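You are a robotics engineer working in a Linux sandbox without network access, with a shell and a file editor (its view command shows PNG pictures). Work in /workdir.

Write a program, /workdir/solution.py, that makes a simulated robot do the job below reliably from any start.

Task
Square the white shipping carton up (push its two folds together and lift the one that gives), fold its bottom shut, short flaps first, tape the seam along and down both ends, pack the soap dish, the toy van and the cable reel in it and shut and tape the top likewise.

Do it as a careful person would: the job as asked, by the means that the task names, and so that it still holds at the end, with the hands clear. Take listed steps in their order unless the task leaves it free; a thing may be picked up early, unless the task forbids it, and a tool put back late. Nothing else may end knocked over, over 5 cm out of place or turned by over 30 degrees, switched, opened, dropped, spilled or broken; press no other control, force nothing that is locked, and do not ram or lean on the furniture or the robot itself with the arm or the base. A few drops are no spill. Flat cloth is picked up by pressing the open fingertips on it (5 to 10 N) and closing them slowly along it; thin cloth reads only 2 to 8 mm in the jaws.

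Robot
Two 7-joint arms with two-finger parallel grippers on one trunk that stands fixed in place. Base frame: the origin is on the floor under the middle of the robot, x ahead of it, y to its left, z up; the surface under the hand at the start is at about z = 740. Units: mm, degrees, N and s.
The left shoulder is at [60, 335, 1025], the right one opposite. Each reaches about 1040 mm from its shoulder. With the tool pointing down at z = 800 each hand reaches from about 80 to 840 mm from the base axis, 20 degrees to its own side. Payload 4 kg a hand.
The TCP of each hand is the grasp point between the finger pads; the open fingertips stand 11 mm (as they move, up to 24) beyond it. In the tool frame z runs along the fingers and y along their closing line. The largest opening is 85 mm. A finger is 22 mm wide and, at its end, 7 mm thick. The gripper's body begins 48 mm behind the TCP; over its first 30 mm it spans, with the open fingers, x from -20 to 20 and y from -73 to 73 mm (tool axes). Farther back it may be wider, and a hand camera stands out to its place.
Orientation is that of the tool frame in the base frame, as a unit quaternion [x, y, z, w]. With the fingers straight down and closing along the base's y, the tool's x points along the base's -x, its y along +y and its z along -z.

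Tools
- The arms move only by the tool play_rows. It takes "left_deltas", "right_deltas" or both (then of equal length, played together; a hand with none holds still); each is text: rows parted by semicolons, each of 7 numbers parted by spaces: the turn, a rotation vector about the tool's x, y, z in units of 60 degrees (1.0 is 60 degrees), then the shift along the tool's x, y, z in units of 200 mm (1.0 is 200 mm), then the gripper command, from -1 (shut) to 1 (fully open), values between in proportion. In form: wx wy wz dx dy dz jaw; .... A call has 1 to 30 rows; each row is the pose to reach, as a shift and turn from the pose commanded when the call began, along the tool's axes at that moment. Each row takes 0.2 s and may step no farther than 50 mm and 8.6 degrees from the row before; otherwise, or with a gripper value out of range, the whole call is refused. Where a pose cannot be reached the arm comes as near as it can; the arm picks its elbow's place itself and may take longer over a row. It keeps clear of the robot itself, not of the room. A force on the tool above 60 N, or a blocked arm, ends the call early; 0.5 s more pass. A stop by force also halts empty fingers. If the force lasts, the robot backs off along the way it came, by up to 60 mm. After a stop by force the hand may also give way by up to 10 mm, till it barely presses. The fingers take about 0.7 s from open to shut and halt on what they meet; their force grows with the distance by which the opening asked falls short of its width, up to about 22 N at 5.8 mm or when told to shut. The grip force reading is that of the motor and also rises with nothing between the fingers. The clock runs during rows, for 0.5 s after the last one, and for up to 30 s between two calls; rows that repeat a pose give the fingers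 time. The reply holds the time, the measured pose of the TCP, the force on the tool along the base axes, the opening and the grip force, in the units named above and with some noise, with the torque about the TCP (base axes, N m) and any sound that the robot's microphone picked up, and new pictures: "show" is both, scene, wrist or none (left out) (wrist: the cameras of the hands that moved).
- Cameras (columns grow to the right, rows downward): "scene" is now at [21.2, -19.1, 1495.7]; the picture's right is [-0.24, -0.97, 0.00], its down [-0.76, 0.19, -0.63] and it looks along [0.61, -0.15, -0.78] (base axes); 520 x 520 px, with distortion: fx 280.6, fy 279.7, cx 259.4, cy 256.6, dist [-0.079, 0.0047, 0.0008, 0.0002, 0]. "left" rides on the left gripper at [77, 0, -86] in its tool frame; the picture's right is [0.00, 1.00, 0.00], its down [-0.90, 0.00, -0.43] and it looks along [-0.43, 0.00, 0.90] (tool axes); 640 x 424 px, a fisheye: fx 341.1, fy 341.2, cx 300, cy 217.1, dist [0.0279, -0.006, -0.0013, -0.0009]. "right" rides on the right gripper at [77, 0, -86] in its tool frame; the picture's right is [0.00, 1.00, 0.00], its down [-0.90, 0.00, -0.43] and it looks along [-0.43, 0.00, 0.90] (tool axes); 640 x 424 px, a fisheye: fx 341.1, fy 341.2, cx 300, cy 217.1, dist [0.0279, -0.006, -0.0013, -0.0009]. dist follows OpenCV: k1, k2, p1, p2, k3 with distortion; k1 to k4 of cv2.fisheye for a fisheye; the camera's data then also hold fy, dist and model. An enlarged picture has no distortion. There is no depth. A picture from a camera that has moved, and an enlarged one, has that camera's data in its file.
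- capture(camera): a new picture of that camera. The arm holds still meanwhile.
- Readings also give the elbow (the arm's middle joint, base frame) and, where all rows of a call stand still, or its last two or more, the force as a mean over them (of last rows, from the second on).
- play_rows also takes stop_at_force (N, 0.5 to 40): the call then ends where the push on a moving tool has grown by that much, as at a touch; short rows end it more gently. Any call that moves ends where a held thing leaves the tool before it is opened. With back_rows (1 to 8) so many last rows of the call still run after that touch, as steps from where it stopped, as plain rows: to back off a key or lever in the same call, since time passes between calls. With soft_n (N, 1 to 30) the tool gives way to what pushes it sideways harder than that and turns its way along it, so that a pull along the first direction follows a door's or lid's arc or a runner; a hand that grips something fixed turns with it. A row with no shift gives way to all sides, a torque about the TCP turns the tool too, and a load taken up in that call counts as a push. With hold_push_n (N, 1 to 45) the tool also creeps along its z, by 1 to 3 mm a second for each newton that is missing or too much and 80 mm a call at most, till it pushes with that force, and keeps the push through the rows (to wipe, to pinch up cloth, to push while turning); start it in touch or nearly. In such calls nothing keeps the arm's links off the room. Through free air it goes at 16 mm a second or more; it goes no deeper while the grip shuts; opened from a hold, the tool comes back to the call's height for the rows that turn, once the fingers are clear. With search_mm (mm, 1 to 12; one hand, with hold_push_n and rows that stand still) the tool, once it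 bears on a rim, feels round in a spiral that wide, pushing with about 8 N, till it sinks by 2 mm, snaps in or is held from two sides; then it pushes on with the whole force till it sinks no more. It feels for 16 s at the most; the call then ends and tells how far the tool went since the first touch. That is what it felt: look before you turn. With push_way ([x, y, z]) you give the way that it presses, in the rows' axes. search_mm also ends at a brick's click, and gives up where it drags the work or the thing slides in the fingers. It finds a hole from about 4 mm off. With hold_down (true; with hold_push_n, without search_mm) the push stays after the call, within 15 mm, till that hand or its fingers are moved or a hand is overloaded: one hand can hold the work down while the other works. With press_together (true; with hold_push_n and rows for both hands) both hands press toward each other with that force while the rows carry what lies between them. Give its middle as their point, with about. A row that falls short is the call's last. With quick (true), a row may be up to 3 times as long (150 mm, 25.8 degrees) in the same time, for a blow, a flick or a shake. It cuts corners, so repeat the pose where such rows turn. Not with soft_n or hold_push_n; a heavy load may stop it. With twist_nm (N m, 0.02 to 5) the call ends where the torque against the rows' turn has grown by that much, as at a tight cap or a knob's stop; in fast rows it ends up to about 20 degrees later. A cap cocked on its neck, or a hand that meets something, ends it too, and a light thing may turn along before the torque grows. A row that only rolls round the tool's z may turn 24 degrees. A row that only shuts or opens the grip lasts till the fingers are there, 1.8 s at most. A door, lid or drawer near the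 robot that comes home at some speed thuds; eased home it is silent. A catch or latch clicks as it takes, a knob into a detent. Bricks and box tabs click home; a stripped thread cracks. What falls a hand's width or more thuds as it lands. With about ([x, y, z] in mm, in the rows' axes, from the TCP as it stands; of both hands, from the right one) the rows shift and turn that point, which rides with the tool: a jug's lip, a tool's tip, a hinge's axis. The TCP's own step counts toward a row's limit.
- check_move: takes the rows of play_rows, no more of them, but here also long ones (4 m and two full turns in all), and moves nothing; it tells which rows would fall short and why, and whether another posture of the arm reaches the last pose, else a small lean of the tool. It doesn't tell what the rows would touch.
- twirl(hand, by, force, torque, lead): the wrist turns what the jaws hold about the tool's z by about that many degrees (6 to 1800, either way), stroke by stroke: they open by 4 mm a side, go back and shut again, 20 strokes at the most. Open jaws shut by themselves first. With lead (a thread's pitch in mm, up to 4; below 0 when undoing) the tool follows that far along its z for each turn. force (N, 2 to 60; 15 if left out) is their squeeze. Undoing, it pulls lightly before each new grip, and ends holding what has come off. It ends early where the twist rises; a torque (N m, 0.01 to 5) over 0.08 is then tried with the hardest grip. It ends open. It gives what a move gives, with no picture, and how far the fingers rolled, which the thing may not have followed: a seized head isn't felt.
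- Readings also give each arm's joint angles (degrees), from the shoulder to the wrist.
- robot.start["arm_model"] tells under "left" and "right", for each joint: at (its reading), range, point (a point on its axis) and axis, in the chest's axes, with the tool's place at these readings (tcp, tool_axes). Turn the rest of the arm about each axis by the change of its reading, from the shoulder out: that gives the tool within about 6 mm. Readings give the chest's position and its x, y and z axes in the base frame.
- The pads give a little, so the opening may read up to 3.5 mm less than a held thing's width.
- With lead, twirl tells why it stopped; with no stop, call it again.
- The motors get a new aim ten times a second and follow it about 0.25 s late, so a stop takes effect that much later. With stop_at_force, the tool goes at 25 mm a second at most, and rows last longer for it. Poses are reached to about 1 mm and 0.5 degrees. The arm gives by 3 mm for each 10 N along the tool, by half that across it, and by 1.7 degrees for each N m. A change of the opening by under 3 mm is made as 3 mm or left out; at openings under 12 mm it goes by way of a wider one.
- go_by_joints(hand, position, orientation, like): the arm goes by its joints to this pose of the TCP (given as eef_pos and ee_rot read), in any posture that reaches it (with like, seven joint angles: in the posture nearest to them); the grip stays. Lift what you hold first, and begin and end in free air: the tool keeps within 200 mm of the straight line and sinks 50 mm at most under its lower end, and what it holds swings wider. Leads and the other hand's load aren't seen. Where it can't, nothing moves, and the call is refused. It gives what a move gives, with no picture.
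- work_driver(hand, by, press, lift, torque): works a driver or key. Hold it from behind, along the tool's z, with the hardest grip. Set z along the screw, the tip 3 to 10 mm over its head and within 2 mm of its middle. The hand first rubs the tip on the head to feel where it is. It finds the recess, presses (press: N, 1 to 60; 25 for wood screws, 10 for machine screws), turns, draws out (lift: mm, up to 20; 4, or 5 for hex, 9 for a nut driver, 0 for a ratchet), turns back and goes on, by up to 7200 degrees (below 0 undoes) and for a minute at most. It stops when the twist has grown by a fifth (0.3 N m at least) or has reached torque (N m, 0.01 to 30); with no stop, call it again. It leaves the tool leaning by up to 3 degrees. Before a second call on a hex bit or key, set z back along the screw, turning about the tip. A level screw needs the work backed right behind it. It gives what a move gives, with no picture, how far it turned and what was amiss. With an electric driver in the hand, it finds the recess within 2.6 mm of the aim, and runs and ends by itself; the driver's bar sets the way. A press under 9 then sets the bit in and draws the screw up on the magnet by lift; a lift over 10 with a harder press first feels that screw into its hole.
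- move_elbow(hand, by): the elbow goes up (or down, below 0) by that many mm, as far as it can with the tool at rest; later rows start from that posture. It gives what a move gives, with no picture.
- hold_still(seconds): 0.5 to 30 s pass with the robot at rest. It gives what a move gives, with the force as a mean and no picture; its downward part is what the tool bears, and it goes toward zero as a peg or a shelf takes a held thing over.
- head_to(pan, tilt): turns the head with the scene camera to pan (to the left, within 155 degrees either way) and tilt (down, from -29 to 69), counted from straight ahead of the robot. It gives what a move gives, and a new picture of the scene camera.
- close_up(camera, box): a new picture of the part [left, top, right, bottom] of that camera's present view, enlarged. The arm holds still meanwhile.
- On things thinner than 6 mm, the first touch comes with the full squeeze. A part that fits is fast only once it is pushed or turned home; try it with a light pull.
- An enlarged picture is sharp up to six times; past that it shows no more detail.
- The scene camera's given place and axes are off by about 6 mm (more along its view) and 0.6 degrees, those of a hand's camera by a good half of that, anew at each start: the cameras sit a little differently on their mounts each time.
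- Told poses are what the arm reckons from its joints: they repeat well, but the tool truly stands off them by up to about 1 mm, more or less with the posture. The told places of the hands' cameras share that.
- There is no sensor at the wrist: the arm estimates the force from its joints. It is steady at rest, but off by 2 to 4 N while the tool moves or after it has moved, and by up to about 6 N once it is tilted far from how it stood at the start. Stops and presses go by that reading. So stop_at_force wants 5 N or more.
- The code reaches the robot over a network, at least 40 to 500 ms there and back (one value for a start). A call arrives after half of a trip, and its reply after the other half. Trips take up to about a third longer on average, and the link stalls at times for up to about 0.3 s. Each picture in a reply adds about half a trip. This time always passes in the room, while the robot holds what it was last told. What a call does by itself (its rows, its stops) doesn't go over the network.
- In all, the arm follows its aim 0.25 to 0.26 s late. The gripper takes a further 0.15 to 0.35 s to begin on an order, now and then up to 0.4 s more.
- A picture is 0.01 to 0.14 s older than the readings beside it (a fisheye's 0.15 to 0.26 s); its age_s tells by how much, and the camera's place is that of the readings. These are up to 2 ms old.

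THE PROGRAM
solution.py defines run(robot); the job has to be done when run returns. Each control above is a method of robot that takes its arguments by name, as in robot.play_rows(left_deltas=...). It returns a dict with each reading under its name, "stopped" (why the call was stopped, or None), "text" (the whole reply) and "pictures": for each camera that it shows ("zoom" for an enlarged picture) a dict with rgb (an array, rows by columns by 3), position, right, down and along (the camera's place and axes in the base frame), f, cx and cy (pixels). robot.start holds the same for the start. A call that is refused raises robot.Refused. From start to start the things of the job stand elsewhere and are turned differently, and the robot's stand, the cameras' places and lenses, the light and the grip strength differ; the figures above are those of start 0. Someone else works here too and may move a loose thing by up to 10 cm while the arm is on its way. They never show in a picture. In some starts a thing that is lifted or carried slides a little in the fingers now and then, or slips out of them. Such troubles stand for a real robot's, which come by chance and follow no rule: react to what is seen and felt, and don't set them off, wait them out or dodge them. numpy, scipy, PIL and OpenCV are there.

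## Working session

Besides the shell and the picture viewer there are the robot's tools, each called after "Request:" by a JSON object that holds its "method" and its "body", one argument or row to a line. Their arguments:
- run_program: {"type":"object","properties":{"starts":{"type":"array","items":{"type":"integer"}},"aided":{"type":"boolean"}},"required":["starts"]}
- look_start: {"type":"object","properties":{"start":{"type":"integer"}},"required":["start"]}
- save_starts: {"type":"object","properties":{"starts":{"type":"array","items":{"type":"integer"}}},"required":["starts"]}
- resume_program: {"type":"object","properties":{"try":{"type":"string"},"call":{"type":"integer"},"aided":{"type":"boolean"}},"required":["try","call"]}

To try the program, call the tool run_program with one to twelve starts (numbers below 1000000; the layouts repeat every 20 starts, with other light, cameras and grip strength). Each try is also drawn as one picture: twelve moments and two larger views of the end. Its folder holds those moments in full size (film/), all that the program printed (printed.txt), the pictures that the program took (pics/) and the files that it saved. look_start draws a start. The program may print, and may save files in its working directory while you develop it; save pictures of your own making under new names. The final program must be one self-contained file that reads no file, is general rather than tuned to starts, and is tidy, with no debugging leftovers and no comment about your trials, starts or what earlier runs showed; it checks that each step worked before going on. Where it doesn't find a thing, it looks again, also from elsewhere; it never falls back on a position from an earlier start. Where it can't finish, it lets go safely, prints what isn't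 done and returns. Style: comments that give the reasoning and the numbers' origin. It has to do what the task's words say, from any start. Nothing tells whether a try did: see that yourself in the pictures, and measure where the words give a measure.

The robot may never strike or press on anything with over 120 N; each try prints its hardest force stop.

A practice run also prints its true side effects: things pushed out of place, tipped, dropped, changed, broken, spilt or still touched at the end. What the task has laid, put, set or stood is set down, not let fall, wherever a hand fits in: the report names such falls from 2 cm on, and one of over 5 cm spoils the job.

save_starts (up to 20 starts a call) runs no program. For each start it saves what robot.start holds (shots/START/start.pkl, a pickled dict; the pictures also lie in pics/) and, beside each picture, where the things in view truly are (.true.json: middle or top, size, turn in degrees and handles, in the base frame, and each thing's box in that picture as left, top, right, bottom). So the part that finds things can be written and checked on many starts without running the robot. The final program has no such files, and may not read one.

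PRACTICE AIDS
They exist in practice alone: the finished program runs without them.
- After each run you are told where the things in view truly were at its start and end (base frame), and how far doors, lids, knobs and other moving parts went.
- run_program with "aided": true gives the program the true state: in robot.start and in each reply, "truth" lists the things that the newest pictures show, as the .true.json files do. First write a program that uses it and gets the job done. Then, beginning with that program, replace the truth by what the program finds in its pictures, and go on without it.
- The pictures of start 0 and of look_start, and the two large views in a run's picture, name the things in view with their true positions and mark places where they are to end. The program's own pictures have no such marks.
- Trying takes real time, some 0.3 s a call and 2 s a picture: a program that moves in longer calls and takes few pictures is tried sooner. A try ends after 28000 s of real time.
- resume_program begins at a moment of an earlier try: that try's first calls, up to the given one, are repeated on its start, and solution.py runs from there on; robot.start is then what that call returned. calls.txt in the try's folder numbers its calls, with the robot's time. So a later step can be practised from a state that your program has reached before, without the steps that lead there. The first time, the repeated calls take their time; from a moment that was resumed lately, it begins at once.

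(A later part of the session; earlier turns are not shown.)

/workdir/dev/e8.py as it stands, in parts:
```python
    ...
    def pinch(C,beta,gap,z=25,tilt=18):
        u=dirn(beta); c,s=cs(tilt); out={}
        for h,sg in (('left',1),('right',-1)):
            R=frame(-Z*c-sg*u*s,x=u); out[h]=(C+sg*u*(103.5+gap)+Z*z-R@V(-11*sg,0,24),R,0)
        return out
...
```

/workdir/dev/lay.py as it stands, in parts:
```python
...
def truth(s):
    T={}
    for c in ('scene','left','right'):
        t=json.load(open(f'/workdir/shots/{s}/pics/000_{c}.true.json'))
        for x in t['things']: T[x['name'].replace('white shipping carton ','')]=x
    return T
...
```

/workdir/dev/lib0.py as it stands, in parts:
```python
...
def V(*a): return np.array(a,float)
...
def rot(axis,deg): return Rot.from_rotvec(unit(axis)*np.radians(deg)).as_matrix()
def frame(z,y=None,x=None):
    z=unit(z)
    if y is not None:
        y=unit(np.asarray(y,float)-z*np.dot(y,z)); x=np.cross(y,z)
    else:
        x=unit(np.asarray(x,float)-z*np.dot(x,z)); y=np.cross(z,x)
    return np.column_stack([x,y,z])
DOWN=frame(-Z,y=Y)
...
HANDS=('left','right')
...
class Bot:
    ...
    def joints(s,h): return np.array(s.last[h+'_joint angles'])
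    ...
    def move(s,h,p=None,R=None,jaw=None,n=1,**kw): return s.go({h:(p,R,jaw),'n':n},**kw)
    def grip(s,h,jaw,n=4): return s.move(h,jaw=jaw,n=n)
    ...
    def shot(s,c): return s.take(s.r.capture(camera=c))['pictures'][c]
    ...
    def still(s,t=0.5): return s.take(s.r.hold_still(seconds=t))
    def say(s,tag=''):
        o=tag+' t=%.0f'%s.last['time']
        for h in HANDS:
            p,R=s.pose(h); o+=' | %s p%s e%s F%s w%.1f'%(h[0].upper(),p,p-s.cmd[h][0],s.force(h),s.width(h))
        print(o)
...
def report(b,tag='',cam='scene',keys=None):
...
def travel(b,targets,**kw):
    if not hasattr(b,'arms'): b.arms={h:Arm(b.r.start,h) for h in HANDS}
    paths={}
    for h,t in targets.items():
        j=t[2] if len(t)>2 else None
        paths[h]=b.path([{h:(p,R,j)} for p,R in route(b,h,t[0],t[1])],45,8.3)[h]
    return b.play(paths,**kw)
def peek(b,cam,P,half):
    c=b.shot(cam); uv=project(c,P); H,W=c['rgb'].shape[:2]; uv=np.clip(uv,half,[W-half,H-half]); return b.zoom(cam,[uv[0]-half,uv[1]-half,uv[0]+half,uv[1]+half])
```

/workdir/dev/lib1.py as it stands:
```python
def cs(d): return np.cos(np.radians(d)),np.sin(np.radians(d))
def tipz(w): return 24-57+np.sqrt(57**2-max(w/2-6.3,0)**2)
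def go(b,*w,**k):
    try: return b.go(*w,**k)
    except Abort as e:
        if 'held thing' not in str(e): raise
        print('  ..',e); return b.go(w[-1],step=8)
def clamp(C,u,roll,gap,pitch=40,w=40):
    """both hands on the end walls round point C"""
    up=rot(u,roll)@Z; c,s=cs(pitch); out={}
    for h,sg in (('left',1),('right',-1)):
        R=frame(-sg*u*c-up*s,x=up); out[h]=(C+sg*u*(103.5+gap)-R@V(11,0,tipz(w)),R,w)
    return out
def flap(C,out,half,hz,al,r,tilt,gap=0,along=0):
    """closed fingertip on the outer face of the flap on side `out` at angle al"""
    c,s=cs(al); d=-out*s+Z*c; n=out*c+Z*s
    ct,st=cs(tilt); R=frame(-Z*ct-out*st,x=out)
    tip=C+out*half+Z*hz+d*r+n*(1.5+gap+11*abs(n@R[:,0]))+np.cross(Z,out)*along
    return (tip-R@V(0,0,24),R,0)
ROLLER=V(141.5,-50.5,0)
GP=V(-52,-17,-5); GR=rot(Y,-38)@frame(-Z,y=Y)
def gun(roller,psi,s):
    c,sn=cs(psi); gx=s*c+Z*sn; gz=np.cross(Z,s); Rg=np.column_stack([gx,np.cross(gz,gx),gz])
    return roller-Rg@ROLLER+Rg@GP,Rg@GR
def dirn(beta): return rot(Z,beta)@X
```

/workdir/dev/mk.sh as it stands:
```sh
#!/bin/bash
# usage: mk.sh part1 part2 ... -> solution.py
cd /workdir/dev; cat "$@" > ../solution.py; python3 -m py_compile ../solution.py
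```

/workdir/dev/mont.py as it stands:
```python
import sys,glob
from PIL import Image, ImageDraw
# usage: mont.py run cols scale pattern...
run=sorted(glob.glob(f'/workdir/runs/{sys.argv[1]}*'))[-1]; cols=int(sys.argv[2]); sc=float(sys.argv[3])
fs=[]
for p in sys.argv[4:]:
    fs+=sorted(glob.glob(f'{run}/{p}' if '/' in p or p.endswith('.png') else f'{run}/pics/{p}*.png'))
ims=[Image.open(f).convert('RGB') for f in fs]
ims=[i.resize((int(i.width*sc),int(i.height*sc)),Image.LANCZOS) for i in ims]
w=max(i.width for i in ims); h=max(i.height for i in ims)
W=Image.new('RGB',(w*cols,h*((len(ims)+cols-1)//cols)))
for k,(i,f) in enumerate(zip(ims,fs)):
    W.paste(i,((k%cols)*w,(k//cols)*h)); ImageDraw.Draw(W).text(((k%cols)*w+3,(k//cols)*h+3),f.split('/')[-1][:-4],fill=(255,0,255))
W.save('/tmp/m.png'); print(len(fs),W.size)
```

Request:
{"method": "resume_program", "body": {
  "try": "025_start0",
  "call": 70,
  "aided": true
}}

```text
start 0: the program ran to its end; ended at 182 s after 13 calls; force stops 1, the hardest at 68 N; side effects: order box back bottom is still touched; order box front bottom is still touched; picture: runs/026_start0/film.png
truly, at the start (base frame, mm): soap dish middle [538.0, -370.0, 760.0], turned -170.0 degrees; white shipping carton inside top [429.0, 131.0, 813.0], turned -89.0 degrees; toy van middle [523.0, -286.0, 767.0], turned -170.0 degrees; cable reel middle [510.0, -212.0, 764.0], turned -170.0 degrees; white shipping carton left wall middle [473.0, 162.0, 748.0], turned to 2.0 degrees (shut 90.0, open 0.0); white shipping carton left bottom flap middle [390.0, 160.0, 748.0], turned to 0.0 degrees (shut 90.0, open 0.0); white shipping carton front bottom flap middle [387.0, 130.0, 742.0], turned to 0.0 degrees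 (shut 90.0, open 0.0); white shipping carton left top flap middle [555.0, 164.0, 748.0], turned to 0.0 degrees (shut 90.0, open 0.0); white shipping carton front top flap middle [560.0, 134.0, 742.0], turned to 0.0 degrees (shut 90.0, open 0.0); white shipping carton back wall middle [476.0, -8.0, 751.0], turned to 178.0 degrees (shut 90.0, open 0.0); white shipping carton back bottom flap middle [390.0, -10.0, 751.0], turned to 0.0 degrees (shut 90.0, open 0.0); white shipping carton back top flap middle [563.0, -6.0, 751.0], turned to 0.0 degrees (shut 90.0, open 0.0); blue tape gun middle [515.0, 356.0, 769.0], turned 11.0 degrees; picking board middle [523.0, -286.0, 744.0], turned -170.0 degrees
truly, at the end (base frame, mm): white shipping carton middle [457.0, 83.0, 861.0], turned -147.0 degrees; soap dish middle [538.0, -370.0, 760.0], turned -170.0 degrees; white shipping carton inside top [496.0, 23.0, 906.0], turned -147.0 degrees; toy van middle [523.0, -286.0, 767.0], turned -170.0 degrees; cable reel middle [510.0, -212.0, 764.0], turned -170.0 degrees; white shipping carton front bottom flap middle [463.0, 74.0, 946.0], turned to 17.7 degrees (shut 90.0, open 0.0); white shipping carton back bottom flap middle [530.0, -28.0, 946.0], turned to 17.3 degrees (shut 90.0, open 0.0); white shipping carton back wall middle [536.0, -37.0, 861.0], turned to 90.1 degrees (shut 90.0, open 0.0); white shipping carton left bottom flap middle [552.0, 60.0, 914.0], turned to 80.2 degrees (shut 90.0, open 0.0); white shipping carton right bottom flap middle [441.0, -13.0, 914.0], turned to 80.0 degrees (shut 90.0, open 0.0); white shipping carton right wall middle [411.0, -33.0, 861.0], turned to 89.9 degrees (shut 90.0, open 0.0); white shipping carton left wall middle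 [581.0, 79.0, 861.0], turned to 89.9 degrees (shut 90.0, open 0.0); white shipping carton front top flap middle [455.0, 86.0, 775.0], turned to -4.6 degrees (shut 90.0, open 0.0); white shipping carton back top flap middle [533.0, -32.0, 775.0], turned to 8.6 degrees (shut 90.0, open 0.0); white shipping carton right top flap middle [411.0, -32.0, 779.0], turned to -0.0 degrees (shut 90.0, open 0.0); white shipping carton left top flap middle [581.0, 80.0, 779.0], turned to 0.0 degrees (shut 90.0, open 0.0)
truly, parts that move: white shipping carton left wall turns from 90 (shut) to 0 (open) degrees: 2 at the start, 2 to 89.9 on the way, 89.9 at the end; white shipping carton left bottom flap turns from 90 (shut) to 0 (open) degrees: 0 at the start, 0 to 132.9 on the way, 80.2 at the end; white shipping carton front bottom flap turns from 90 (shut) to 0 (open) degrees: 0 at the start, 0 to 17.7 on the way, 17.7 at the end; white shipping carton left top flap turns from 90 (shut) to 0 (open) degrees: 0 at the start, 0 to 0 on the way, 0 at the end; white shipping carton front top flap turns from 90 (shut) to 0 (open) degrees: 0 at the start, -4.6 to 1.2 on the way, -4.6 at the end; white shipping carton back wall turns from 90 (shut) to 0 (open) degrees: 178 at the start, 90.1 to 178 on the way, 90.1 at the end; white shipping carton back bottom flap turns from 90 (shut) to 0 (open) degrees: 0 at the start, 0 to 17.3 on the way, 17.3 at the end; white shipping carton back top flap turns from 90 (shut) to 0 (open) degrees: 0 at the start, 0 to 8.6 on the way, 8.6 at the end
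pinch t=167 | L p[476.2 167.8 905.2] e[ 1.3  4.5 -0.2] F[-0.4  7.4  0.5] w0.0 | R p[484.1 -74.2 905. ] e[ 1.  -4.9 -0.4] F[-0.6 -8.5  3.1] w0.0
turned t=170 | L p[578.2 117.5 905.6] e[3.9 3.7 1.2] F[6.9 3.4 0. ] w0.0 | R p[380.5 -21.9 904.7] e[-3.2 -2.1  0.3] F[-4.2 -6.3  3.2] w0.0
[ 10.3  49.4 -10.1  59.8  -6.6  81.9 -51.4] [ 27.7  20.4 -23.3 116.2  23.9  30.1 -32.6]
: lebofl=79.6 ribofl=79.1 frbofl=0.0 babofl=0.0 lewa=88.5  white  [439.0, 106.0, 861.0] yaw -145.0 tilt 90 inside [481.0, 48.0, 906.0] yaw -145.0 tilt None
[  15.2   -1.4    0.3  112.6  -20.7   51.  -129.5] [ 11.3  41.8 -12.4  50.6 -16.2  94.6 -76.5]
   TEXT: stopped in row 11 (right hand): the force on the tool passed its limit at 68 N (the readings are from after the stop); the commanded pose is now the measured one
ABORT stopped in row 11 (right hand): the force on the tool passed its limit at 68 N (the readings are from after the stop); the commanded pose is now the measured one
 t=182 | L p[451.7  88.7 977.6] e[0. 0. 0.] F[-4.9  3.7  4.6] w0.0 | R p[540.  -39.2 979.4] e[0. 0. 0.] F[ 2.3 -6.1  5.3] w0.0
[  20.7   11.5   -2.1  113.8  -23.2   34.6 -130.7] [ 15.4  39.2 -11.7  66.1 -10.8  76.9 -77.4]
abort: frbofl=17.7 babofl=17.3 bawa=90.1 lebofl=80.2 ribofl=80.0 riwa=89.9 lewa=89.9 frtofl=-4.5 batofl=8.6 ritofl=-0.0 letofl=0.0  white  [457.0, 83.0, 861.0] yaw -147.0 tilt 90 inside [496.0, 23.0, 906.0] yaw -147.0 tilt None
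```

```bash
cd /workdir; cat runs/026_start0/calls.txt | tail -14 | tr '\n' ';'; python3 dev/mont.py 026 2 1.0 'film/1[01]*'
```

```text
70 156.7 s capture;71 157.9 s play_rows;72 163.3 s play_rows;73 164.9 s play_rows;74 166.6 s play_rows;75 167.6 s play_rows;76 170.5 s play_rows;77 171.9 s play_rows;78 173.6 s play_rows;79 173.7 s capture;80 177.5 s play_rows;81 178.9 s play_rows;82 181.7 s play_rows;83 181.9 s capture;2 (1280, 400)
```

View /tmp/m.png

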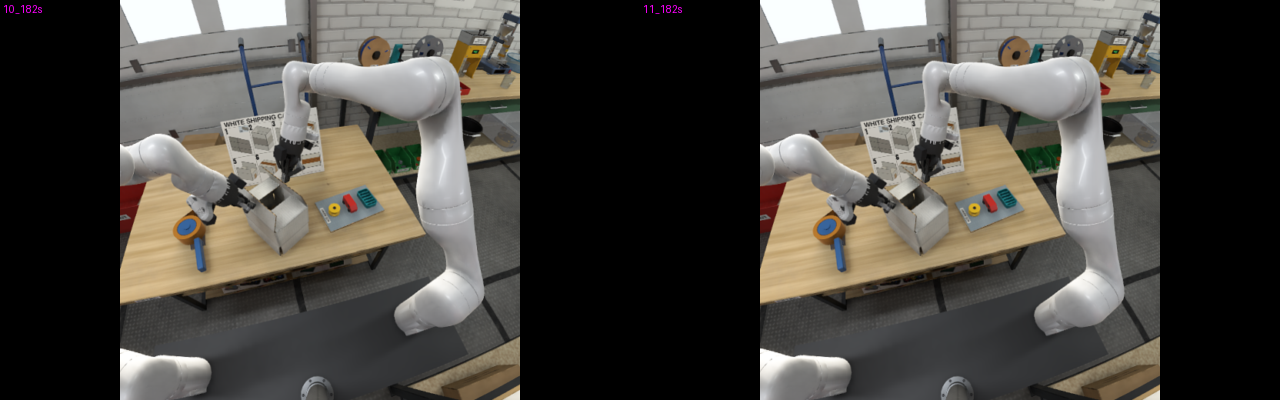

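```bash
cd /workdir/dev
cat > e9.py <<'E'
def main(b):
    C=V(480,47,861); u=dirn(35); n=np.cross(Z,u)
    def flap2(out,al,r,tilt,gap,x):
        c,s=cs(al); d=-out*s+Z*c; nn=out*c+Z*s
        ct,st=cs(tilt); R=frame(-Z*ct-out*st,x=x)
        tip=C+out*102+Z*47.5+d*r+nn*(1.5+gap+11*abs(nn@R[:,0]))
        return (tip-R@V(0,0,24),R,0)
    def both(al,gap=0,r=50):
        t=np.interp(al,[60,120],[15,0]); return {'left':flap2(u,al,r,t,gap,u),'right':flap2(-u,al,r,t,gap,-u)}
    travel(b,both(75,60)); print(b.joints('left'),b.joints('right')); b.go(both(75,5)); b.say('at')
    for top,dw in ((145,0.5),(152,0.5)):
        go(b,*[both(al) for al in np.linspace(80,top,10)]); b.still(dw); b.say(str(top)); report(b,'',keys=['bottom','left wall'])
        go(b,*[both(al) for al in np.linspace(top,75,10)],both(75,5)); report(b,'rel',keys=['bottom','left wall'])
E
./mk.sh lib0.py lib1.py e9.py
```

```text
(no output)
```

Request:
{"method": "resume_program", "body": {
  "try": "026_start0",
  "call": 79,
  "aided": true
}}

```text
start 0: the program ran to its end; ended at 195 s after 12 calls; force stops 0; side effects: none; picture: runs/027_start0/film.png
truly, at the start (base frame, mm): soap dish middle [538.0, -370.0, 760.0], turned -170.0 degrees; white shipping carton inside top [429.0, 131.0, 813.0], turned -89.0 degrees; toy van middle [523.0, -286.0, 767.0], turned -170.0 degrees; cable reel middle [510.0, -212.0, 764.0], turned -170.0 degrees; white shipping carton left wall middle [473.0, 162.0, 748.0], turned to 2.0 degrees (shut 90.0, open 0.0); white shipping carton left bottom flap middle [390.0, 160.0, 748.0], turned to 0.0 degrees (shut 90.0, open 0.0); white shipping carton front bottom flap middle [387.0, 130.0, 742.0], turned to 0.0 degrees (shut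 90.0, open 0.0); white shipping carton left top flap middle [555.0, 164.0, 748.0], turned to 0.0 degrees (shut 90.0, open 0.0); white shipping carton front top flap middle [560.0, 134.0, 742.0], turned to 0.0 degrees (shut 90.0, open 0.0); white shipping carton back wall middle [476.0, -8.0, 751.0], turned to 178.0 degrees (shut 90.0, open 0.0); white shipping carton back bottom flap middle [390.0, -10.0, 751.0], turned to 0.0 degrees (shut 90.0, open 0.0); white shipping carton back top flap middle [563.0, -6.0, 751.0], turned to 0.0 degrees (shut 90.0, open 0.0); blue tape gun middle [515.0, 356.0, 769.0], turned 11.0 degrees; picking board middle [523.0, -286.0, 744.0], turned -170.0 degrees
truly, at the end (base frame, mm): white shipping carton middle [439.0, 107.0, 861.0], turned -144.0 degrees; soap dish middle [538.0, -370.0, 760.0], turned -170.0 degrees; toy van middle [523.0, -286.0, 767.0], turned -170.0 degrees; cable reel middle [510.0, -212.0, 764.0], turned -170.0 degrees; white shipping carton right bottom flap middle [425.0, 7.0, 910.0], turned to 88.0 degrees (shut 90.0, open 0.0); white shipping carton left bottom flap middle [531.0, 87.0, 909.0], turned to 88.7 degrees (shut 90.0, open 0.0); white shipping carton back bottom flap middle [518.0, -13.0, 948.0], turned to 0.0 degrees (shut 90.0, open 0.0); white shipping carton front bottom flap middle [439.0, 107.0, 948.0], turned to 0.0 degrees (shut 90.0, open 0.0); white shipping carton left wall middle [561.0, 107.0, 861.0], turned to 87.4 degrees (shut 90.0, open 0.0); white shipping carton right wall middle [396.0, -13.0, 861.0], turned to 87.4 degrees (shut 90.0, open 0.0); white shipping carton back wall middle [518.0, -13.0, 861.0], turned to 92.6 degrees (shut 90.0, open 0.0); white shipping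 carton left top flap middle [561.0, 107.0, 779.0], turned to -0.0 degrees (shut 90.0, open 0.0); white shipping carton right top flap middle [396.0, -13.0, 779.0], turned to 0.0 degrees (shut 90.0, open 0.0); white shipping carton front top flap middle [439.0, 106.0, 775.0], turned to 1.0 degrees (shut 90.0, open 0.0); blue tape gun middle [515.0, 356.0, 769.0], turned 11.0 degrees; carton leaflet middle [852.0, -26.0, 873.0], turned -88.0 degrees
truly, parts that move: white shipping carton left wall turns from 90 (shut) to 0 (open) degrees: 2 at the start, 2 to 88.8 on the way, 87.4 at the end; white shipping carton left bottom flap turns from 90 (shut) to 0 (open) degrees: 0 at the start, 0 to 151.3 on the way, 88.7 at the end; white shipping carton front bottom flap turns from 90 (shut) to 0 (open) degrees: 0 at the start, 0 to 0 on the way, 0 at the end; white shipping carton left top flap turns from 90 (shut) to 0 (open) degrees: 0 at the start, 0 to 0 on the way, -0 at the end; white shipping carton front top flap turns from 90 (shut) to 0 (open) degrees: 0 at the start, 0 to 1.2 on the way, 1 at the end; white shipping carton back wall turns from 90 (shut) to 0 (open) degrees: 178 at the start, 91.2 to 178 on the way, 92.6 at the end; white shipping carton back bottom flap turns from 90 (shut) to 0 (open) degrees: 0 at the start, 0 to 0 on the way, 0 at the end; white shipping carton back top flap turns from 90 (shut) to 0 (open) degrees: 0 at the start, 0 to 1.2 on the way, 1 at the end
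[ 17.3  38.4  -8.1  60.5  -4.4  87.5 -58.5] [  5.5  31.4 -61.   90.4  35.1  66.1 142.3]
at t=180 | L p[529.1  81.6 951.9] e[-0.3  0.  -0.1] F[ 0.  -0.5 -0.1] w0.0 | R p[430.2  12.7 950.5] e[-0.4  0.3 -1.5] F[-0.1  1.   0.2] w0.0
145 t=184 | L p[532.   82.9 898.3] e[-1.  -1.2  0.7] F[-0.7 -0.8  1.9] w0.0 | R p[427.1  10.1 897.5] e[ 0.1  0.2 -0.1] F[-0.6  2.6  1.9] w0.0
: ribofl=142.8 lebofl=144.2 lewa=88.0 babofl=0.0 frbofl=0.0  white  [439.0, 107.0, 861.0] yaw -145.0 tilt 90
rel: ribofl=83.6 lebofl=84.3 babofl=0.0 frbofl=0.0 lewa=87.6  white  [439.0, 107.0, 861.0] yaw -144.0 tilt 90
152 t=191 | L p[535.   85.6 894.6] e[-1.2 -0.8  1. ] F[ 0.2 -2.6  4. ] w0.0 | R p[423.9   7.7 893.4] e[ 0.1  0.1 -0.2] F[0.7 1.1 1.7] w0.0
: ribofl=150.2 lebofl=151.3 lewa=87.5 babofl=0.0 frbofl=0.0  white  [439.0, 107.0, 861.0] yaw -144.0 tilt 90
rel: ribofl=88.0 lebofl=88.7 babofl=0.0 frbofl=0.0 lewa=87.4  white  [439.0, 107.0, 861.0] yaw -144.0 tilt 90
```

```bash
cd /workdir/dev
tail -1 ../runs/027_start0/calls.txt
cat > e9.py <<'E'
def main(b):
    C=V(478.5,47,861); u=dirn(35.5); n=np.cross(Z,u)
    def both(al,gap=0,r=50):
        t=np.interp(al,[60,120],[15,0])
        def flap2(out):
            c,s=cs(al); d=-out*s+Z*c; nn=out*c+Z*s
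            ct,st=cs(t); R=frame(-Z*ct-out*st,x=out)
            tip=C+out*102+Z*47.5+d*r+nn*(1.5+gap+11*abs(nn@R[:,0]))
            return (tip-R@V(0,0,24),R,0)
        return {'left':flap2(u),'right':flap2(-u)}
    go(b,*[both(al) for al in np.linspace(80,152,10)]); b.still(10)
    go(b,*[both(al) for al in np.linspace(152,80,10)],both(80,5),both(80,100)); report(b,'rel',keys=['bottom','left wall'])
    def both(al,gap=0,r=48):
        return {'left':flap(C,n,72,51.5,al,r,25,gap),'right':flap(C,-n,72,51.5,al,r,25,gap)}
    travel(b,{h:(v[0]+Z*70,v[1],0) for h,v in both(0,30).items()}); print(b.joints('left'),b.joints('right'))
    b.go(both(0,20),both(0,5))
    go(b,*[both(al) for al in np.arange(0,31,7.5)]); b.say('30'); report(b,'',keys=['bottom','left wall'])
    go(b,*[both(al) for al in np.arange(30,91,7.5)]); b.say('90'); go(b,both(90,-4),step=2); b.still(10); b.say('90+'); report(b,'',keys=['bottom','left wall'])
    peek(b,'scene',C+Z*50,60)
    go(b,*[both(al) for al in np.arange(90,29,-7.5)],both(30,30)); report(b,'rel',keys=['bottom','left wall'])
    peek(b,'scene',C+Z*50,60)
E
./mk.sh lib0.py lib1.py e9.py
```

```text
91 194.6 s capture
```

Request:
{"method": "resume_program", "body": {
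  "try": "027_start0",
  "call": 91,
  "aided": true
}}

```text
start 0: the program ran to its end; ended at 243 s after 19 calls; force stops 0; side effects: none; picture: runs/028_start0/film.png
truly, at the start (base frame, mm): soap dish middle [538.0, -370.0, 760.0], turned -170.0 degrees; white shipping carton inside top [429.0, 131.0, 813.0], turned -89.0 degrees; toy van middle [523.0, -286.0, 767.0], turned -170.0 degrees; cable reel middle [510.0, -212.0, 764.0], turned -170.0 degrees; white shipping carton left wall middle [473.0, 162.0, 748.0], turned to 2.0 degrees (shut 90.0, open 0.0); white shipping carton left bottom flap middle [390.0, 160.0, 748.0], turned to 0.0 degrees (shut 90.0, open 0.0); white shipping carton front bottom flap middle [387.0, 130.0, 742.0], turned to 0.0 degrees (shut 90.0, open 0.0); white shipping carton left top flap middle [555.0, 164.0, 748.0], turned to 0.0 degrees (shut 90.0, open 0.0); white shipping carton front top flap middle [560.0, 134.0, 742.0], turned to 0.0 degrees (shut 90.0, open 0.0); white shipping carton back wall middle [476.0, -8.0, 751.0], turned to 178.0 degrees (shut 90.0, open 0.0); white shipping carton back bottom flap middle [390.0, -10.0, 751.0], turned to 0.0 degrees (shut 90.0, open 0.0); white shipping carton back top flap middle [563.0, -6.0, 751.0], turned to 0.0 degrees (shut 90.0, open 0.0); blue tape gun middle [515.0, 356.0, 769.0], turned 11.0 degrees; picking board middle [523.0, -286.0, 744.0], turned -170.0 degrees
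truly, at the end (base frame, mm): white shipping carton middle [440.0, 102.0, 861.0], turned -143.0 degrees; soap dish middle [538.0, -370.0, 760.0], turned -170.0 degrees; white shipping carton inside top [483.0, 45.0, 906.0], turned -143.0 degrees; toy van middle [523.0, -286.0, 767.0], turned -170.0 degrees; cable reel middle [510.0, -212.0, 764.0], turned -170.0 degrees; white shipping carton back bottom flap middle [505.0, 6.0, 934.0], turned to 51.5 degrees (shut 90.0, open 0.0); white shipping carton front bottom flap middle [457.0, 80.0, 934.0], turned to 51.7 degrees (shut 90.0, open 0.0); white shipping carton back wall middle [521.0, -16.0, 861.0], turned to 92.8 degrees (shut 90.0, open 0.0); white shipping carton right bottom flap middle [429.0, 2.0, 908.0], turned to 91.0 degrees (shut 90.0, open 0.0); white shipping carton left bottom flap middle [533.0, 84.0, 907.0], turned to 91.8 degrees (shut 90.0, open 0.0); white shipping carton right wall middle [399.0, -18.0, 861.0], turned to 87.2 degrees (shut 90.0, open 0.0); white shipping carton left wall middle [562.0, 104.0, 861.0], turned to 87.2 degrees (shut 90.0, open 0.0); white shipping carton back top flap middle [521.0, -16.0, 775.0], turned to 1.5 degrees (shut 90.0, open 0.0); white shipping carton front top flap middle [441.0, 102.0, 775.0], turned to 0.3 degrees (shut 90.0, open 0.0); white shipping carton right top flap middle [399.0, -18.0, 779.0], turned to 0.0 degrees (shut 90.0, open 0.0); white shipping carton left top flap middle [562.0, 104.0, 779.0], turned to -0.0 degrees (shut 90.0, open 0.0)
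truly, parts that move: white shipping carton left wall turns from 90 (shut) to 0 (open) degrees: 2 at the start, 2 to 88.5 on the way, 87.2 at the end; white shipping carton left bottom flap turns from 90 (shut) to 0 (open) degrees: 0 at the start, 0 to 151.4 on the way, 91.8 at the end; white shipping carton front bottom flap turns from 90 (shut) to 0 (open) degrees: 0 at the start, 0 to 88.3 on the way, 51.7 at the end; white shipping carton left top flap turns from 90 (shut) to 0 (open) degrees: 0 at the start, 0 to 0 on the way, -0 at the end; white shipping carton front top flap turns from 90 (shut) to 0 (open) degrees: 0 at the start, 0 to 1.2 on the way, 0.3 at the end; white shipping carton back wall turns from 90 (shut) to 0 (open) degrees: 178 at the start, 91.5 to 178 on the way, 92.8 at the end; white shipping carton back bottom flap turns from 90 (shut) to 0 (open) degrees: 0 at the start, 0 to 87.9 on the way, 51.5 at the end; white shipping carton back top flap turns from 90 (shut) to 0 (open) degrees: 0 at the start, 0 to 1.5 on the way, 1.5 at the end
rel: lebofl=96.9 ribofl=97.1 frbofl=0.0 babofl=0.0 lewa=87.2  white  [438.0, 107.0, 861.0] yaw -144.0 tilt 90 inside [481.0, 49.0, 906.0] yaw -144.0 tilt None
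[  18.4   -1.6    2.8  112.4  -19.7   51.3 -131.2] [ 15.4  41.3  -2.5  50.4 -22.4  96.1 -73. ]
30 t=224 | L p[438.9 101.8 978.7] e[-1.9  2.  -1. ] F[-4.1  5.3  0.4] w0.0 | R p[519.6 -10.3 980.4] e[ 3.4 -4.5  0.7] F[ 3.3 -6.   0.7] w0.0
: frbofl=26.7 babofl=26.6 ribofl=91.0 lebofl=91.9 lewa=87.3  white  [439.0, 104.0, 862.0] yaw -143.0 tilt 89 inside [482.0, 48.0, 907.0] yaw -143.0 tilt None
90 t=227 | L p[458.7  75.7 944.7] e[0.  0.9 4.3] F[-1.1  3.   7. ] w0.0 | R p[500.2  17.5 945.4] e[ 1.9 -1.7  5. ] F[ 2.1 -4.1  6. ] w0.0
90+ t=238 | L p[458.9  75.1 940.7] e[0.2 0.3 4.3] F[-0.9  2.   6. ] w0.0 | R p[499.8  18.1 940.9] e[ 1.5 -1.1  4.5] F[ 2.  -1.3  4.5] w0.0
: frbofl=88.3 babofl=87.9 ribofl=91.0 lebofl=91.8 lewa=87.2  white  [441.0, 103.0, 861.0] yaw -143.0 tilt 90 inside [484.0, 45.0, 906.0] yaw -143.0 tilt None
rel: babofl=51.5 frbofl=51.7 ribofl=91.0 lebofl=91.8 lewa=87.2  white  [440.0, 102.0, 861.0] yaw -143.0 tilt 90 inside [483.0, 45.0, 906.0] yaw -143.0 tilt None
```

```bash
cd /workdir
tail -1 runs/028_start0/calls.txt; python3 dev/mont.py 028 2 1.0 '*zoom'
```

```text
110 242.6 s close_up
2 (1040, 520)
```

View /tmp/m.png

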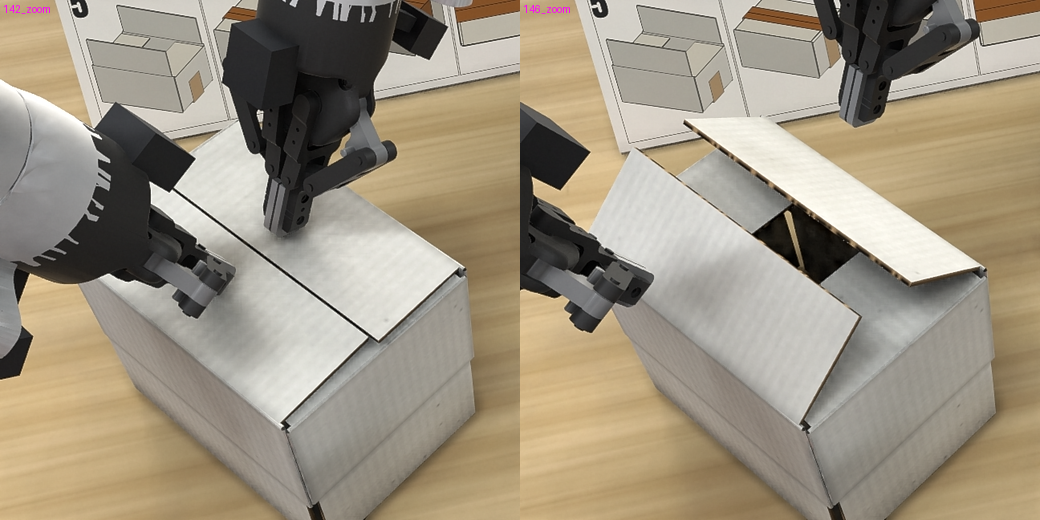

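```bash
cd /workdir/dev; cat > e10.py <<'E'
def main(b):
    C=V(481,44,861); u=dirn(35); n=np.cross(Z,u); top=C[2]+53.5
    b.go({h:(b.cmd[h][0]+Z*70,) for h in HANDS})
    Rh=frame(-Z,x=u)
    def hold(uu,dz,w=60): return {'right':(C+u*uu+Z*(53.5+dz+tipz(w)),Rh,w)}
    c=V(515,356,769); Rg=rot(Z,11); p,R=c+Rg@V(-40,-17,0),Rg@DOWN
    travel(b,{'left':(p+Z*200,R,50)})
    travel(b,hold(68,80))
    go(b,hold(68,40),step=20); go(b,hold(68,-6),step=5); b.say('hold'); report(b,'',keys=['bottom','left wall'])
    b.move('left',p+Z*3,step=20); b.grip('left',0,5); b.say('grip')
    b.move('left',p+Z*150,step=15); b.move('left',p+Z*290); b.say('lifted'); b.shot('scene'); print(b.truth['blue tape gun'])
    start=C-u*(103.5+12)+Z*(53.5-50)
    travel(b,{'left':gun(start-u*30+Z*120,-70,u)}); print(b.joints('left')); b.say('over')
    b.move('left',*gun(start-u*20,-70,u)); b.say('before'); print(b.joints('left')); b.shot('scene'); print(b.truth['blue tape gun'])
    peek(b,'scene',start+Z*40,70)
E
./mk.sh lib0.py lib1.py e10.py
```

```text
(no output)
```

Request:
{"method": "resume_program", "body": {
  "try": "028_start0",
  "call": 110,
  "aided": true
}}

```text
start 0: the program ran to its end; ended at 280 s after 17 calls; force stops 0; side effects: order box back bottom is still touched; order box front bottom is still touched; order gun is still touched; picture: runs/029_start0/film.png
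truly, at the start (base frame, mm): soap dish middle [538.0, -370.0, 760.0], turned -170.0 degrees; white shipping carton inside top [429.0, 131.0, 813.0], turned -89.0 degrees; toy van middle [523.0, -286.0, 767.0], turned -170.0 degrees; cable reel middle [510.0, -212.0, 764.0], turned -170.0 degrees; white shipping carton left wall middle [473.0, 162.0, 748.0], turned to 2.0 degrees (shut 90.0, open 0.0); white shipping carton left bottom flap middle [390.0, 160.0, 748.0], turned to 0.0 degrees (shut 90.0, open 0.0); white shipping carton front bottom flap middle [387.0, 130.0, 742.0], turned to 0.0 degrees (shut 90.0, open 0.0); white shipping carton left top flap middle [555.0, 164.0, 748.0], turned to 0.0 degrees (shut 90.0, open 0.0); white shipping carton front top flap middle [560.0, 134.0, 742.0], turned to 0.0 degrees (shut 90.0, open 0.0); white shipping carton back wall middle [476.0, -8.0, 751.0], turned to 178.0 degrees (shut 90.0, open 0.0); white shipping carton back bottom flap middle [390.0, -10.0, 751.0], turned to 0.0 degrees (shut 90.0, open 0.0); white shipping carton back top flap middle [563.0, -6.0, 751.0], turned to 0.0 degrees (shut 90.0, open 0.0); blue tape gun middle [515.0, 356.0, 769.0], turned 11.0 degrees; picking board middle [523.0, -286.0, 744.0], turned -170.0 degrees
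truly, at the end (base frame, mm): white shipping carton middle [440.0, 102.0, 861.0], turned -143.0 degrees; soap dish middle [538.0, -370.0, 760.0], turned -170.0 degrees; white shipping carton inside top [483.0, 45.0, 906.0], turned -143.0 degrees; toy van middle [523.0, -286.0, 767.0], turned -170.0 degrees; cable reel middle [510.0, -212.0, 764.0], turned -170.0 degrees; white shipping carton left bottom flap middle [533.0, 84.0, 907.0], turned to 91.8 degrees (shut 90.0, open 0.0); white shipping carton left wall middle [562.0, 104.0, 861.0], turned to 87.3 degrees (shut 90.0, open 0.0); white shipping carton front bottom flap middle [462.0, 74.0, 913.0], turned to 89.2 degrees (shut 90.0, open 0.0); blue tape gun middle [291.0, -89.0, 980.0], turned 34.0 degrees; white shipping carton back bottom flap middle [500.0, 12.0, 913.0], turned to 88.0 degrees (shut 90.0, open 0.0); white shipping carton back wall middle [521.0, -16.0, 861.0], turned to 92.7 degrees (shut 90.0, open 0.0); white shipping carton right bottom flap middle [429.0, 2.0, 908.0], turned to 91.0 degrees (shut 90.0, open 0.0); white shipping carton left top flap middle [562.0, 104.0, 779.0], turned to -0.0 degrees (shut 90.0, open 0.0); white shipping carton right wall middle [399.0, -18.0, 861.0], turned to 87.3 degrees (shut 90.0, open 0.0); white shipping carton front top flap middle [440.0, 102.0, 775.0], turned to 0.4 degrees (shut 90.0, open 0.0); white shipping carton right top flap middle [399.0, -18.0, 779.0], turned to 0.0 degrees (shut 90.0, open 0.0)
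truly, parts that move: white shipping carton left wall turns from 90 (shut) to 0 (open) degrees: 2 at the start, 2 to 87.4 on the way, 87.3 at the end; white shipping carton left bottom flap turns from 90 (shut) to 0 (open) degrees: 0 at the start, 0 to 151.4 on the way, 91.8 at the end; white shipping carton front bottom flap turns from 90 (shut) to 0 (open) degrees: 0 at the start, 0 to 89.2 on the way, 89.2 at the end; white shipping carton left top flap turns from 90 (shut) to 0 (open) degrees: 0 at the start, 0 to 0 on the way, -0 at the end; white shipping carton front top flap turns from 90 (shut) to 0 (open) degrees: 0 at the start, 0 to 1 on the way, 0.4 at the end; white shipping carton back wall turns from 90 (shut) to 0 (open) degrees: 178 at the start, 92.6 to 178 on the way, 92.7 at the end; white shipping carton back bottom flap turns from 90 (shut) to 0 (open) degrees: 0 at the start, 0 to 88 on the way, 88 at the end; white shipping carton back top flap turns from 90 (shut) to 0 (open) degrees: 0 at the start, 0 to 1.5 on the way, 1.4 at the end
hold t=262 | L p[479.  331.6 969.3] e[ 0.  -0.1  0.3] F[ 0.2 -1.4  0.5] w50.4 | R p[537.5  83.3 933. ] e[0.8 0.3 5.7] F[-1.3  0.   9.4] w61.6
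: lebofl=91.8 frbofl=87.8 lewa=87.3 babofl=87.1 ribofl=91.0  white  [440.0, 102.0, 861.0] yaw -143.0 tilt 90 inside [483.0, 45.0, 906.0] yaw -143.0 tilt None
grip t=267 | L p[479.1 331.7 772.2] e[0.1 0.  0.2] F[ 0.5 -0.4  0.6] w22.0 | R p[537.7  83.4 932.5] e[1.  0.4 5.2] F[-0.9  0.7  9. ] w61.6
lifted t=271 | L p[ 478.4  332.1 1059.3] e[-0.6  0.4  0.3] F[-0.9 -0.3 -5.9] w22.0 | R p[537.7  83.4 932.4] e[1.  0.4 5.1] F[-1.1  0.6  9. ] w61.6
{'name': 'blue tape gun', 'centre': [519.0, 357.0, 1031.0], 'size': [307.0, 125.0, 58.0], 'yaw': 11.0, 'tilt': 38, 'foot_top_z': [913.0, 1149.0], 'handles': [[450.0, 326.0, 1089.0]]}
[-23.5 -34.5 -65.  112.9 -41.7  30.   38.1]
over t=277 | L p[ 284.4  -99.2 1155.6] e[-0.3  0.4  0.7] F[ 0.8 -0.1 -2.4] w22.0 | R p[537.8  83.3 932.3] e[1.1 0.3 5. ] F[-0.8  0.5  8.6] w61.6
before t=279 | L p[ 292.3  -93.2 1035. ] e[-0.6  0.6  0.1] F[-0.1 -0.9 -3. ] w22.0 | R p[537.8  83.3 932.3] e[1.1 0.3 5. ] F[-0.8  0.5  8.8] w61.6
[-37.9 -22.7 -97.7 128.8 -48.   -3.   43.1]
{'name': 'blue tape gun', 'centre': [291.0, -89.0, 980.0], 'size': [307.0, 125.0, 58.0], 'yaw': 34.0, 'tilt': 90, 'foot_top_z': [815.0, 1146.0], 'handles': [[278.0, -98.0, 1074.0]]}
```

```bash
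cd /workdir/dev; tail -1 ../runs/029_start0/calls.txt; cat > e11.py <<'E'
def main(b):
    C=V(480.5,43,861); u=dirn(34.5); n=np.cross(Z,u)
    b.jaw['right']=60; b.cmd['right']=(b.cmd['right'][0]-Z*5,b.cmd['right'][1])
    b.move('right',b.cmd['right'][0]-Z*5,step=2); b.say('hold')
    def G(uu,z,psi=-70): return {'left':gun(C+u*uu+Z*(53.5+z),psi,u)}
    for uu in (-120,-116,-112,-108,-104):
        b.go(G(uu,-50),step=3); b.say('u %d'%uu)
    peek(b,'scene',C-u*100+Z*30,55)
    b.go(G(-104,-5),step=5); b.say('up')
    peek(b,'scene',C-u*100+Z*30,55)
    b.go(*[G(-103.5-np.interp(a,[0,90],[.5,7])*cs(a)[0],np.interp(a,[0,90],[.5,7])*cs(a)[1]) for a in range(0,91,15)],G(-90,7),step=3); b.say('edge')
    b.go(G(-20,7),step=5); b.say('top')
    peek(b,'scene',C-u*60+Z*30,55); report(b,'')
E
./mk.sh lib0.py lib1.py e11.py
```

```text
127 279.9 s close_up
```

Request:
{"method": "resume_program", "body": {
  "try": "029_start0",
  "call": 127,
  "aided": true
}}

```text
start 0: the program ran to its end; ended at 298 s after 16 calls; force stops 0; side effects: order box back bottom is still touched; order box front bottom is still touched; order gun is still touched; picture: runs/030_start0/film.png
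truly, at the start (base frame, mm): soap dish middle [538.0, -370.0, 760.0], turned -170.0 degrees; white shipping carton inside top [429.0, 131.0, 813.0], turned -89.0 degrees; toy van middle [523.0, -286.0, 767.0], turned -170.0 degrees; cable reel middle [510.0, -212.0, 764.0], turned -170.0 degrees; white shipping carton left wall middle [473.0, 162.0, 748.0], turned to 2.0 degrees (shut 90.0, open 0.0); white shipping carton left bottom flap middle [390.0, 160.0, 748.0], turned to 0.0 degrees (shut 90.0, open 0.0); white shipping carton front bottom flap middle [387.0, 130.0, 742.0], turned to 0.0 degrees (shut 90.0, open 0.0); white shipping carton left top flap middle [555.0, 164.0, 748.0], turned to 0.0 degrees (shut 90.0, open 0.0); white shipping carton front top flap middle [560.0, 134.0, 742.0], turned to 0.0 degrees (shut 90.0, open 0.0); white shipping carton back wall middle [476.0, -8.0, 751.0], turned to 178.0 degrees (shut 90.0, open 0.0); white shipping carton back bottom flap middle [390.0, -10.0, 751.0], turned to 0.0 degrees (shut 90.0, open 0.0); white shipping carton back top flap middle [563.0, -6.0, 751.0], turned to 0.0 degrees (shut 90.0, open 0.0); blue tape gun middle [515.0, 356.0, 769.0], turned 11.0 degrees; picking board middle [523.0, -286.0, 744.0], turned -170.0 degrees
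truly, at the end (base frame, mm): white shipping carton middle [443.0, 107.0, 861.0], turned -144.0 degrees; soap dish middle [538.0, -370.0, 760.0], turned -170.0 degrees; white shipping carton inside top [485.0, 49.0, 906.0], turned -144.0 degrees; toy van middle [523.0, -286.0, 767.0], turned -170.0 degrees; cable reel middle [510.0, -212.0, 764.0], turned -170.0 degrees; white shipping carton left bottom flap middle [536.0, 87.0, 907.0], turned to 91.8 degrees (shut 90.0, open 0.0); white shipping carton left wall middle [566.0, 106.0, 861.0], turned to 87.4 degrees (shut 90.0, open 0.0); white shipping carton front bottom flap middle [464.0, 78.0, 912.0], turned to 90.4 degrees (shut 90.0, open 0.0); white shipping carton back bottom flap middle [501.0, 16.0, 912.0], turned to 90.4 degrees (shut 90.0, open 0.0); blue tape gun middle [358.0, -36.0, 1038.0], turned 157.0 degrees; white shipping carton back wall middle [522.0, -13.0, 861.0], turned to 92.6 degrees (shut 90.0, open 0.0); white shipping carton right bottom flap middle [430.0, 7.0, 908.0], turned to 91.0 degrees (shut 90.0, open 0.0); white shipping carton left top flap middle [566.0, 106.0, 779.0], turned to -0.0 degrees (shut 90.0, open 0.0); white shipping carton front top flap middle [444.0, 107.0, 775.0], turned to 0.4 degrees (shut 90.0, open 0.0); white shipping carton right wall middle [400.0, -12.0, 861.0], turned to 87.4 degrees (shut 90.0, open 0.0); white shipping carton right top flap middle [400.0, -12.0, 779.0], turned to 0.0 degrees (shut 90.0, open 0.0)
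truly, parts that move: white shipping carton left wall turns from 90 (shut) to 0 (open) degrees: 2 at the start, 2 to 87.4 on the way, 87.4 at the end; white shipping carton left bottom flap turns from 90 (shut) to 0 (open) degrees: 0 at the start, 0 to 91.8 on the way, 91.8 at the end; white shipping carton front bottom flap turns from 90 (shut) to 0 (open) degrees: 0 at the start, 0 to 90.4 on the way, 90.4 at the end; white shipping carton left top flap turns from 90 (shut) to 0 (open) degrees: 0 at the start, 0 to 0 on the way, -0 at the end; white shipping carton front top flap turns from 90 (shut) to 0 (open) degrees: 0 at the start, 0 to 0.4 on the way, 0.4 at the end; white shipping carton back wall turns from 90 (shut) to 0 (open) degrees: 178 at the start, 92.6 to 178 on the way, 92.6 at the end; white shipping carton back bottom flap turns from 90 (shut) to 0 (open) degrees: 0 at the start, 0 to 90.4 on the way, 90.4 at the end; white shipping carton back top flap turns from 90 (shut) to 0 (open) degrees: 0 at the start, 0 to 1.5 on the way, 1.2 at the end
hold t=281 | L p[ 292.   -93.4 1034.9] e[-0.1  0.   0. ] F[ 0.1 -0.8 -2.6] w22.0 | R p[537.5  83.9 930.5] e[-0.6  0.6  8.4] F[-1.8  0.3 11.7] w62.3
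u -120 t=283 | L p[ 305.1  -84.1 1035.3] e[1.1 0.3 0.4] F[ 0.4 -0.6 -3.1] w22.0 | R p[537.5  83.9 930.5] e[-0.6  0.6  8.4] F[-1.8  0.3 11.9] w62.3
u -116 t=284 | L p[ 307.3  -82.1 1035.4] e[0.1 0.  0.5] F[ 0.5 -1.3 -3.2] w22.0 | R p[537.5  83.9 930.5] e[-0.6  0.6  8.4] F[-1.7  0.4 11.7] w62.3
u -112 t=285 | L p[ 310.2  -80.2 1035.1] e[-0.3 -0.3  0.2] F[-1.5 -3.1 -3.7] w22.0 | R p[537.5  84.  930.5] e[-0.6  0.7  8.4] F[-1.5  0.6 11.7] w62.3
   TEXT: heard: rip
u -108 t=286 | L p[ 312.   -78.5 1036.1] e[-1.8 -0.9  1.2] F[-3.2 -3.3 -3.6] w22.0 | R p[538.   84.2 930.6] e[-0.1  0.9  8.5] F[-0.5  1.2 12. ] w62.3
u -104 t=287 | L p[ 314.9  -76.4 1036.6] e[-2.2 -1.1  1.7] F[-4.2 -4.8 -3.9] w22.4 | R p[538.4  84.4 930.6] e[0.3 1.1 8.5] F[ 0.1  1.6 11.5] w62.3
   TEXT: heard: rip
up t=290 | L p[ 315.6  -75.8 1079.6] e[-1.5 -0.5 -0.3] F[-3.3 -2.3 -4.4] w22.4 | R p[538.8  84.6 930.7] e[0.7 1.3 8.6] F[ 1.2  2.4 11.3] w62.3
   TEXT: heard: rip
edge t=294 | L p[ 325.   -71.3 1094.8] e[-3.7 -3.9  2.9] F[-6.8 -5.6  2.4] w22.8 | R p[539.1  84.7 930.4] e[1.  1.4 8.3] F[ 1.4  2.8 11.2] w61.9
top t=297 | L p[ 383.2  -29.9 1089.9] e[-3.2 -2.1 -2. ] F[-7.3 -3.9 -2.7] w36.4 | R p[539.6  85.7 930.5] e[1.5 2.4 8.4] F[3.  4.9 9.8] w61.9
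: frbofl=90.4 babofl=90.4 bawa=92.6 ribofl=91.0 letofl=-0.0 frtofl=0.4 riwa=87.4 batofl=1.2 ritofl=0.0  white  [443.0, 107.0, 861.0] yaw -144.0 tilt 90
```

```bash
cd /workdir; python3 dev/mont.py 030 3 1.0 'pics/1[6-9]*zoom.png'
```

```text
4 (1560, 1040)
```

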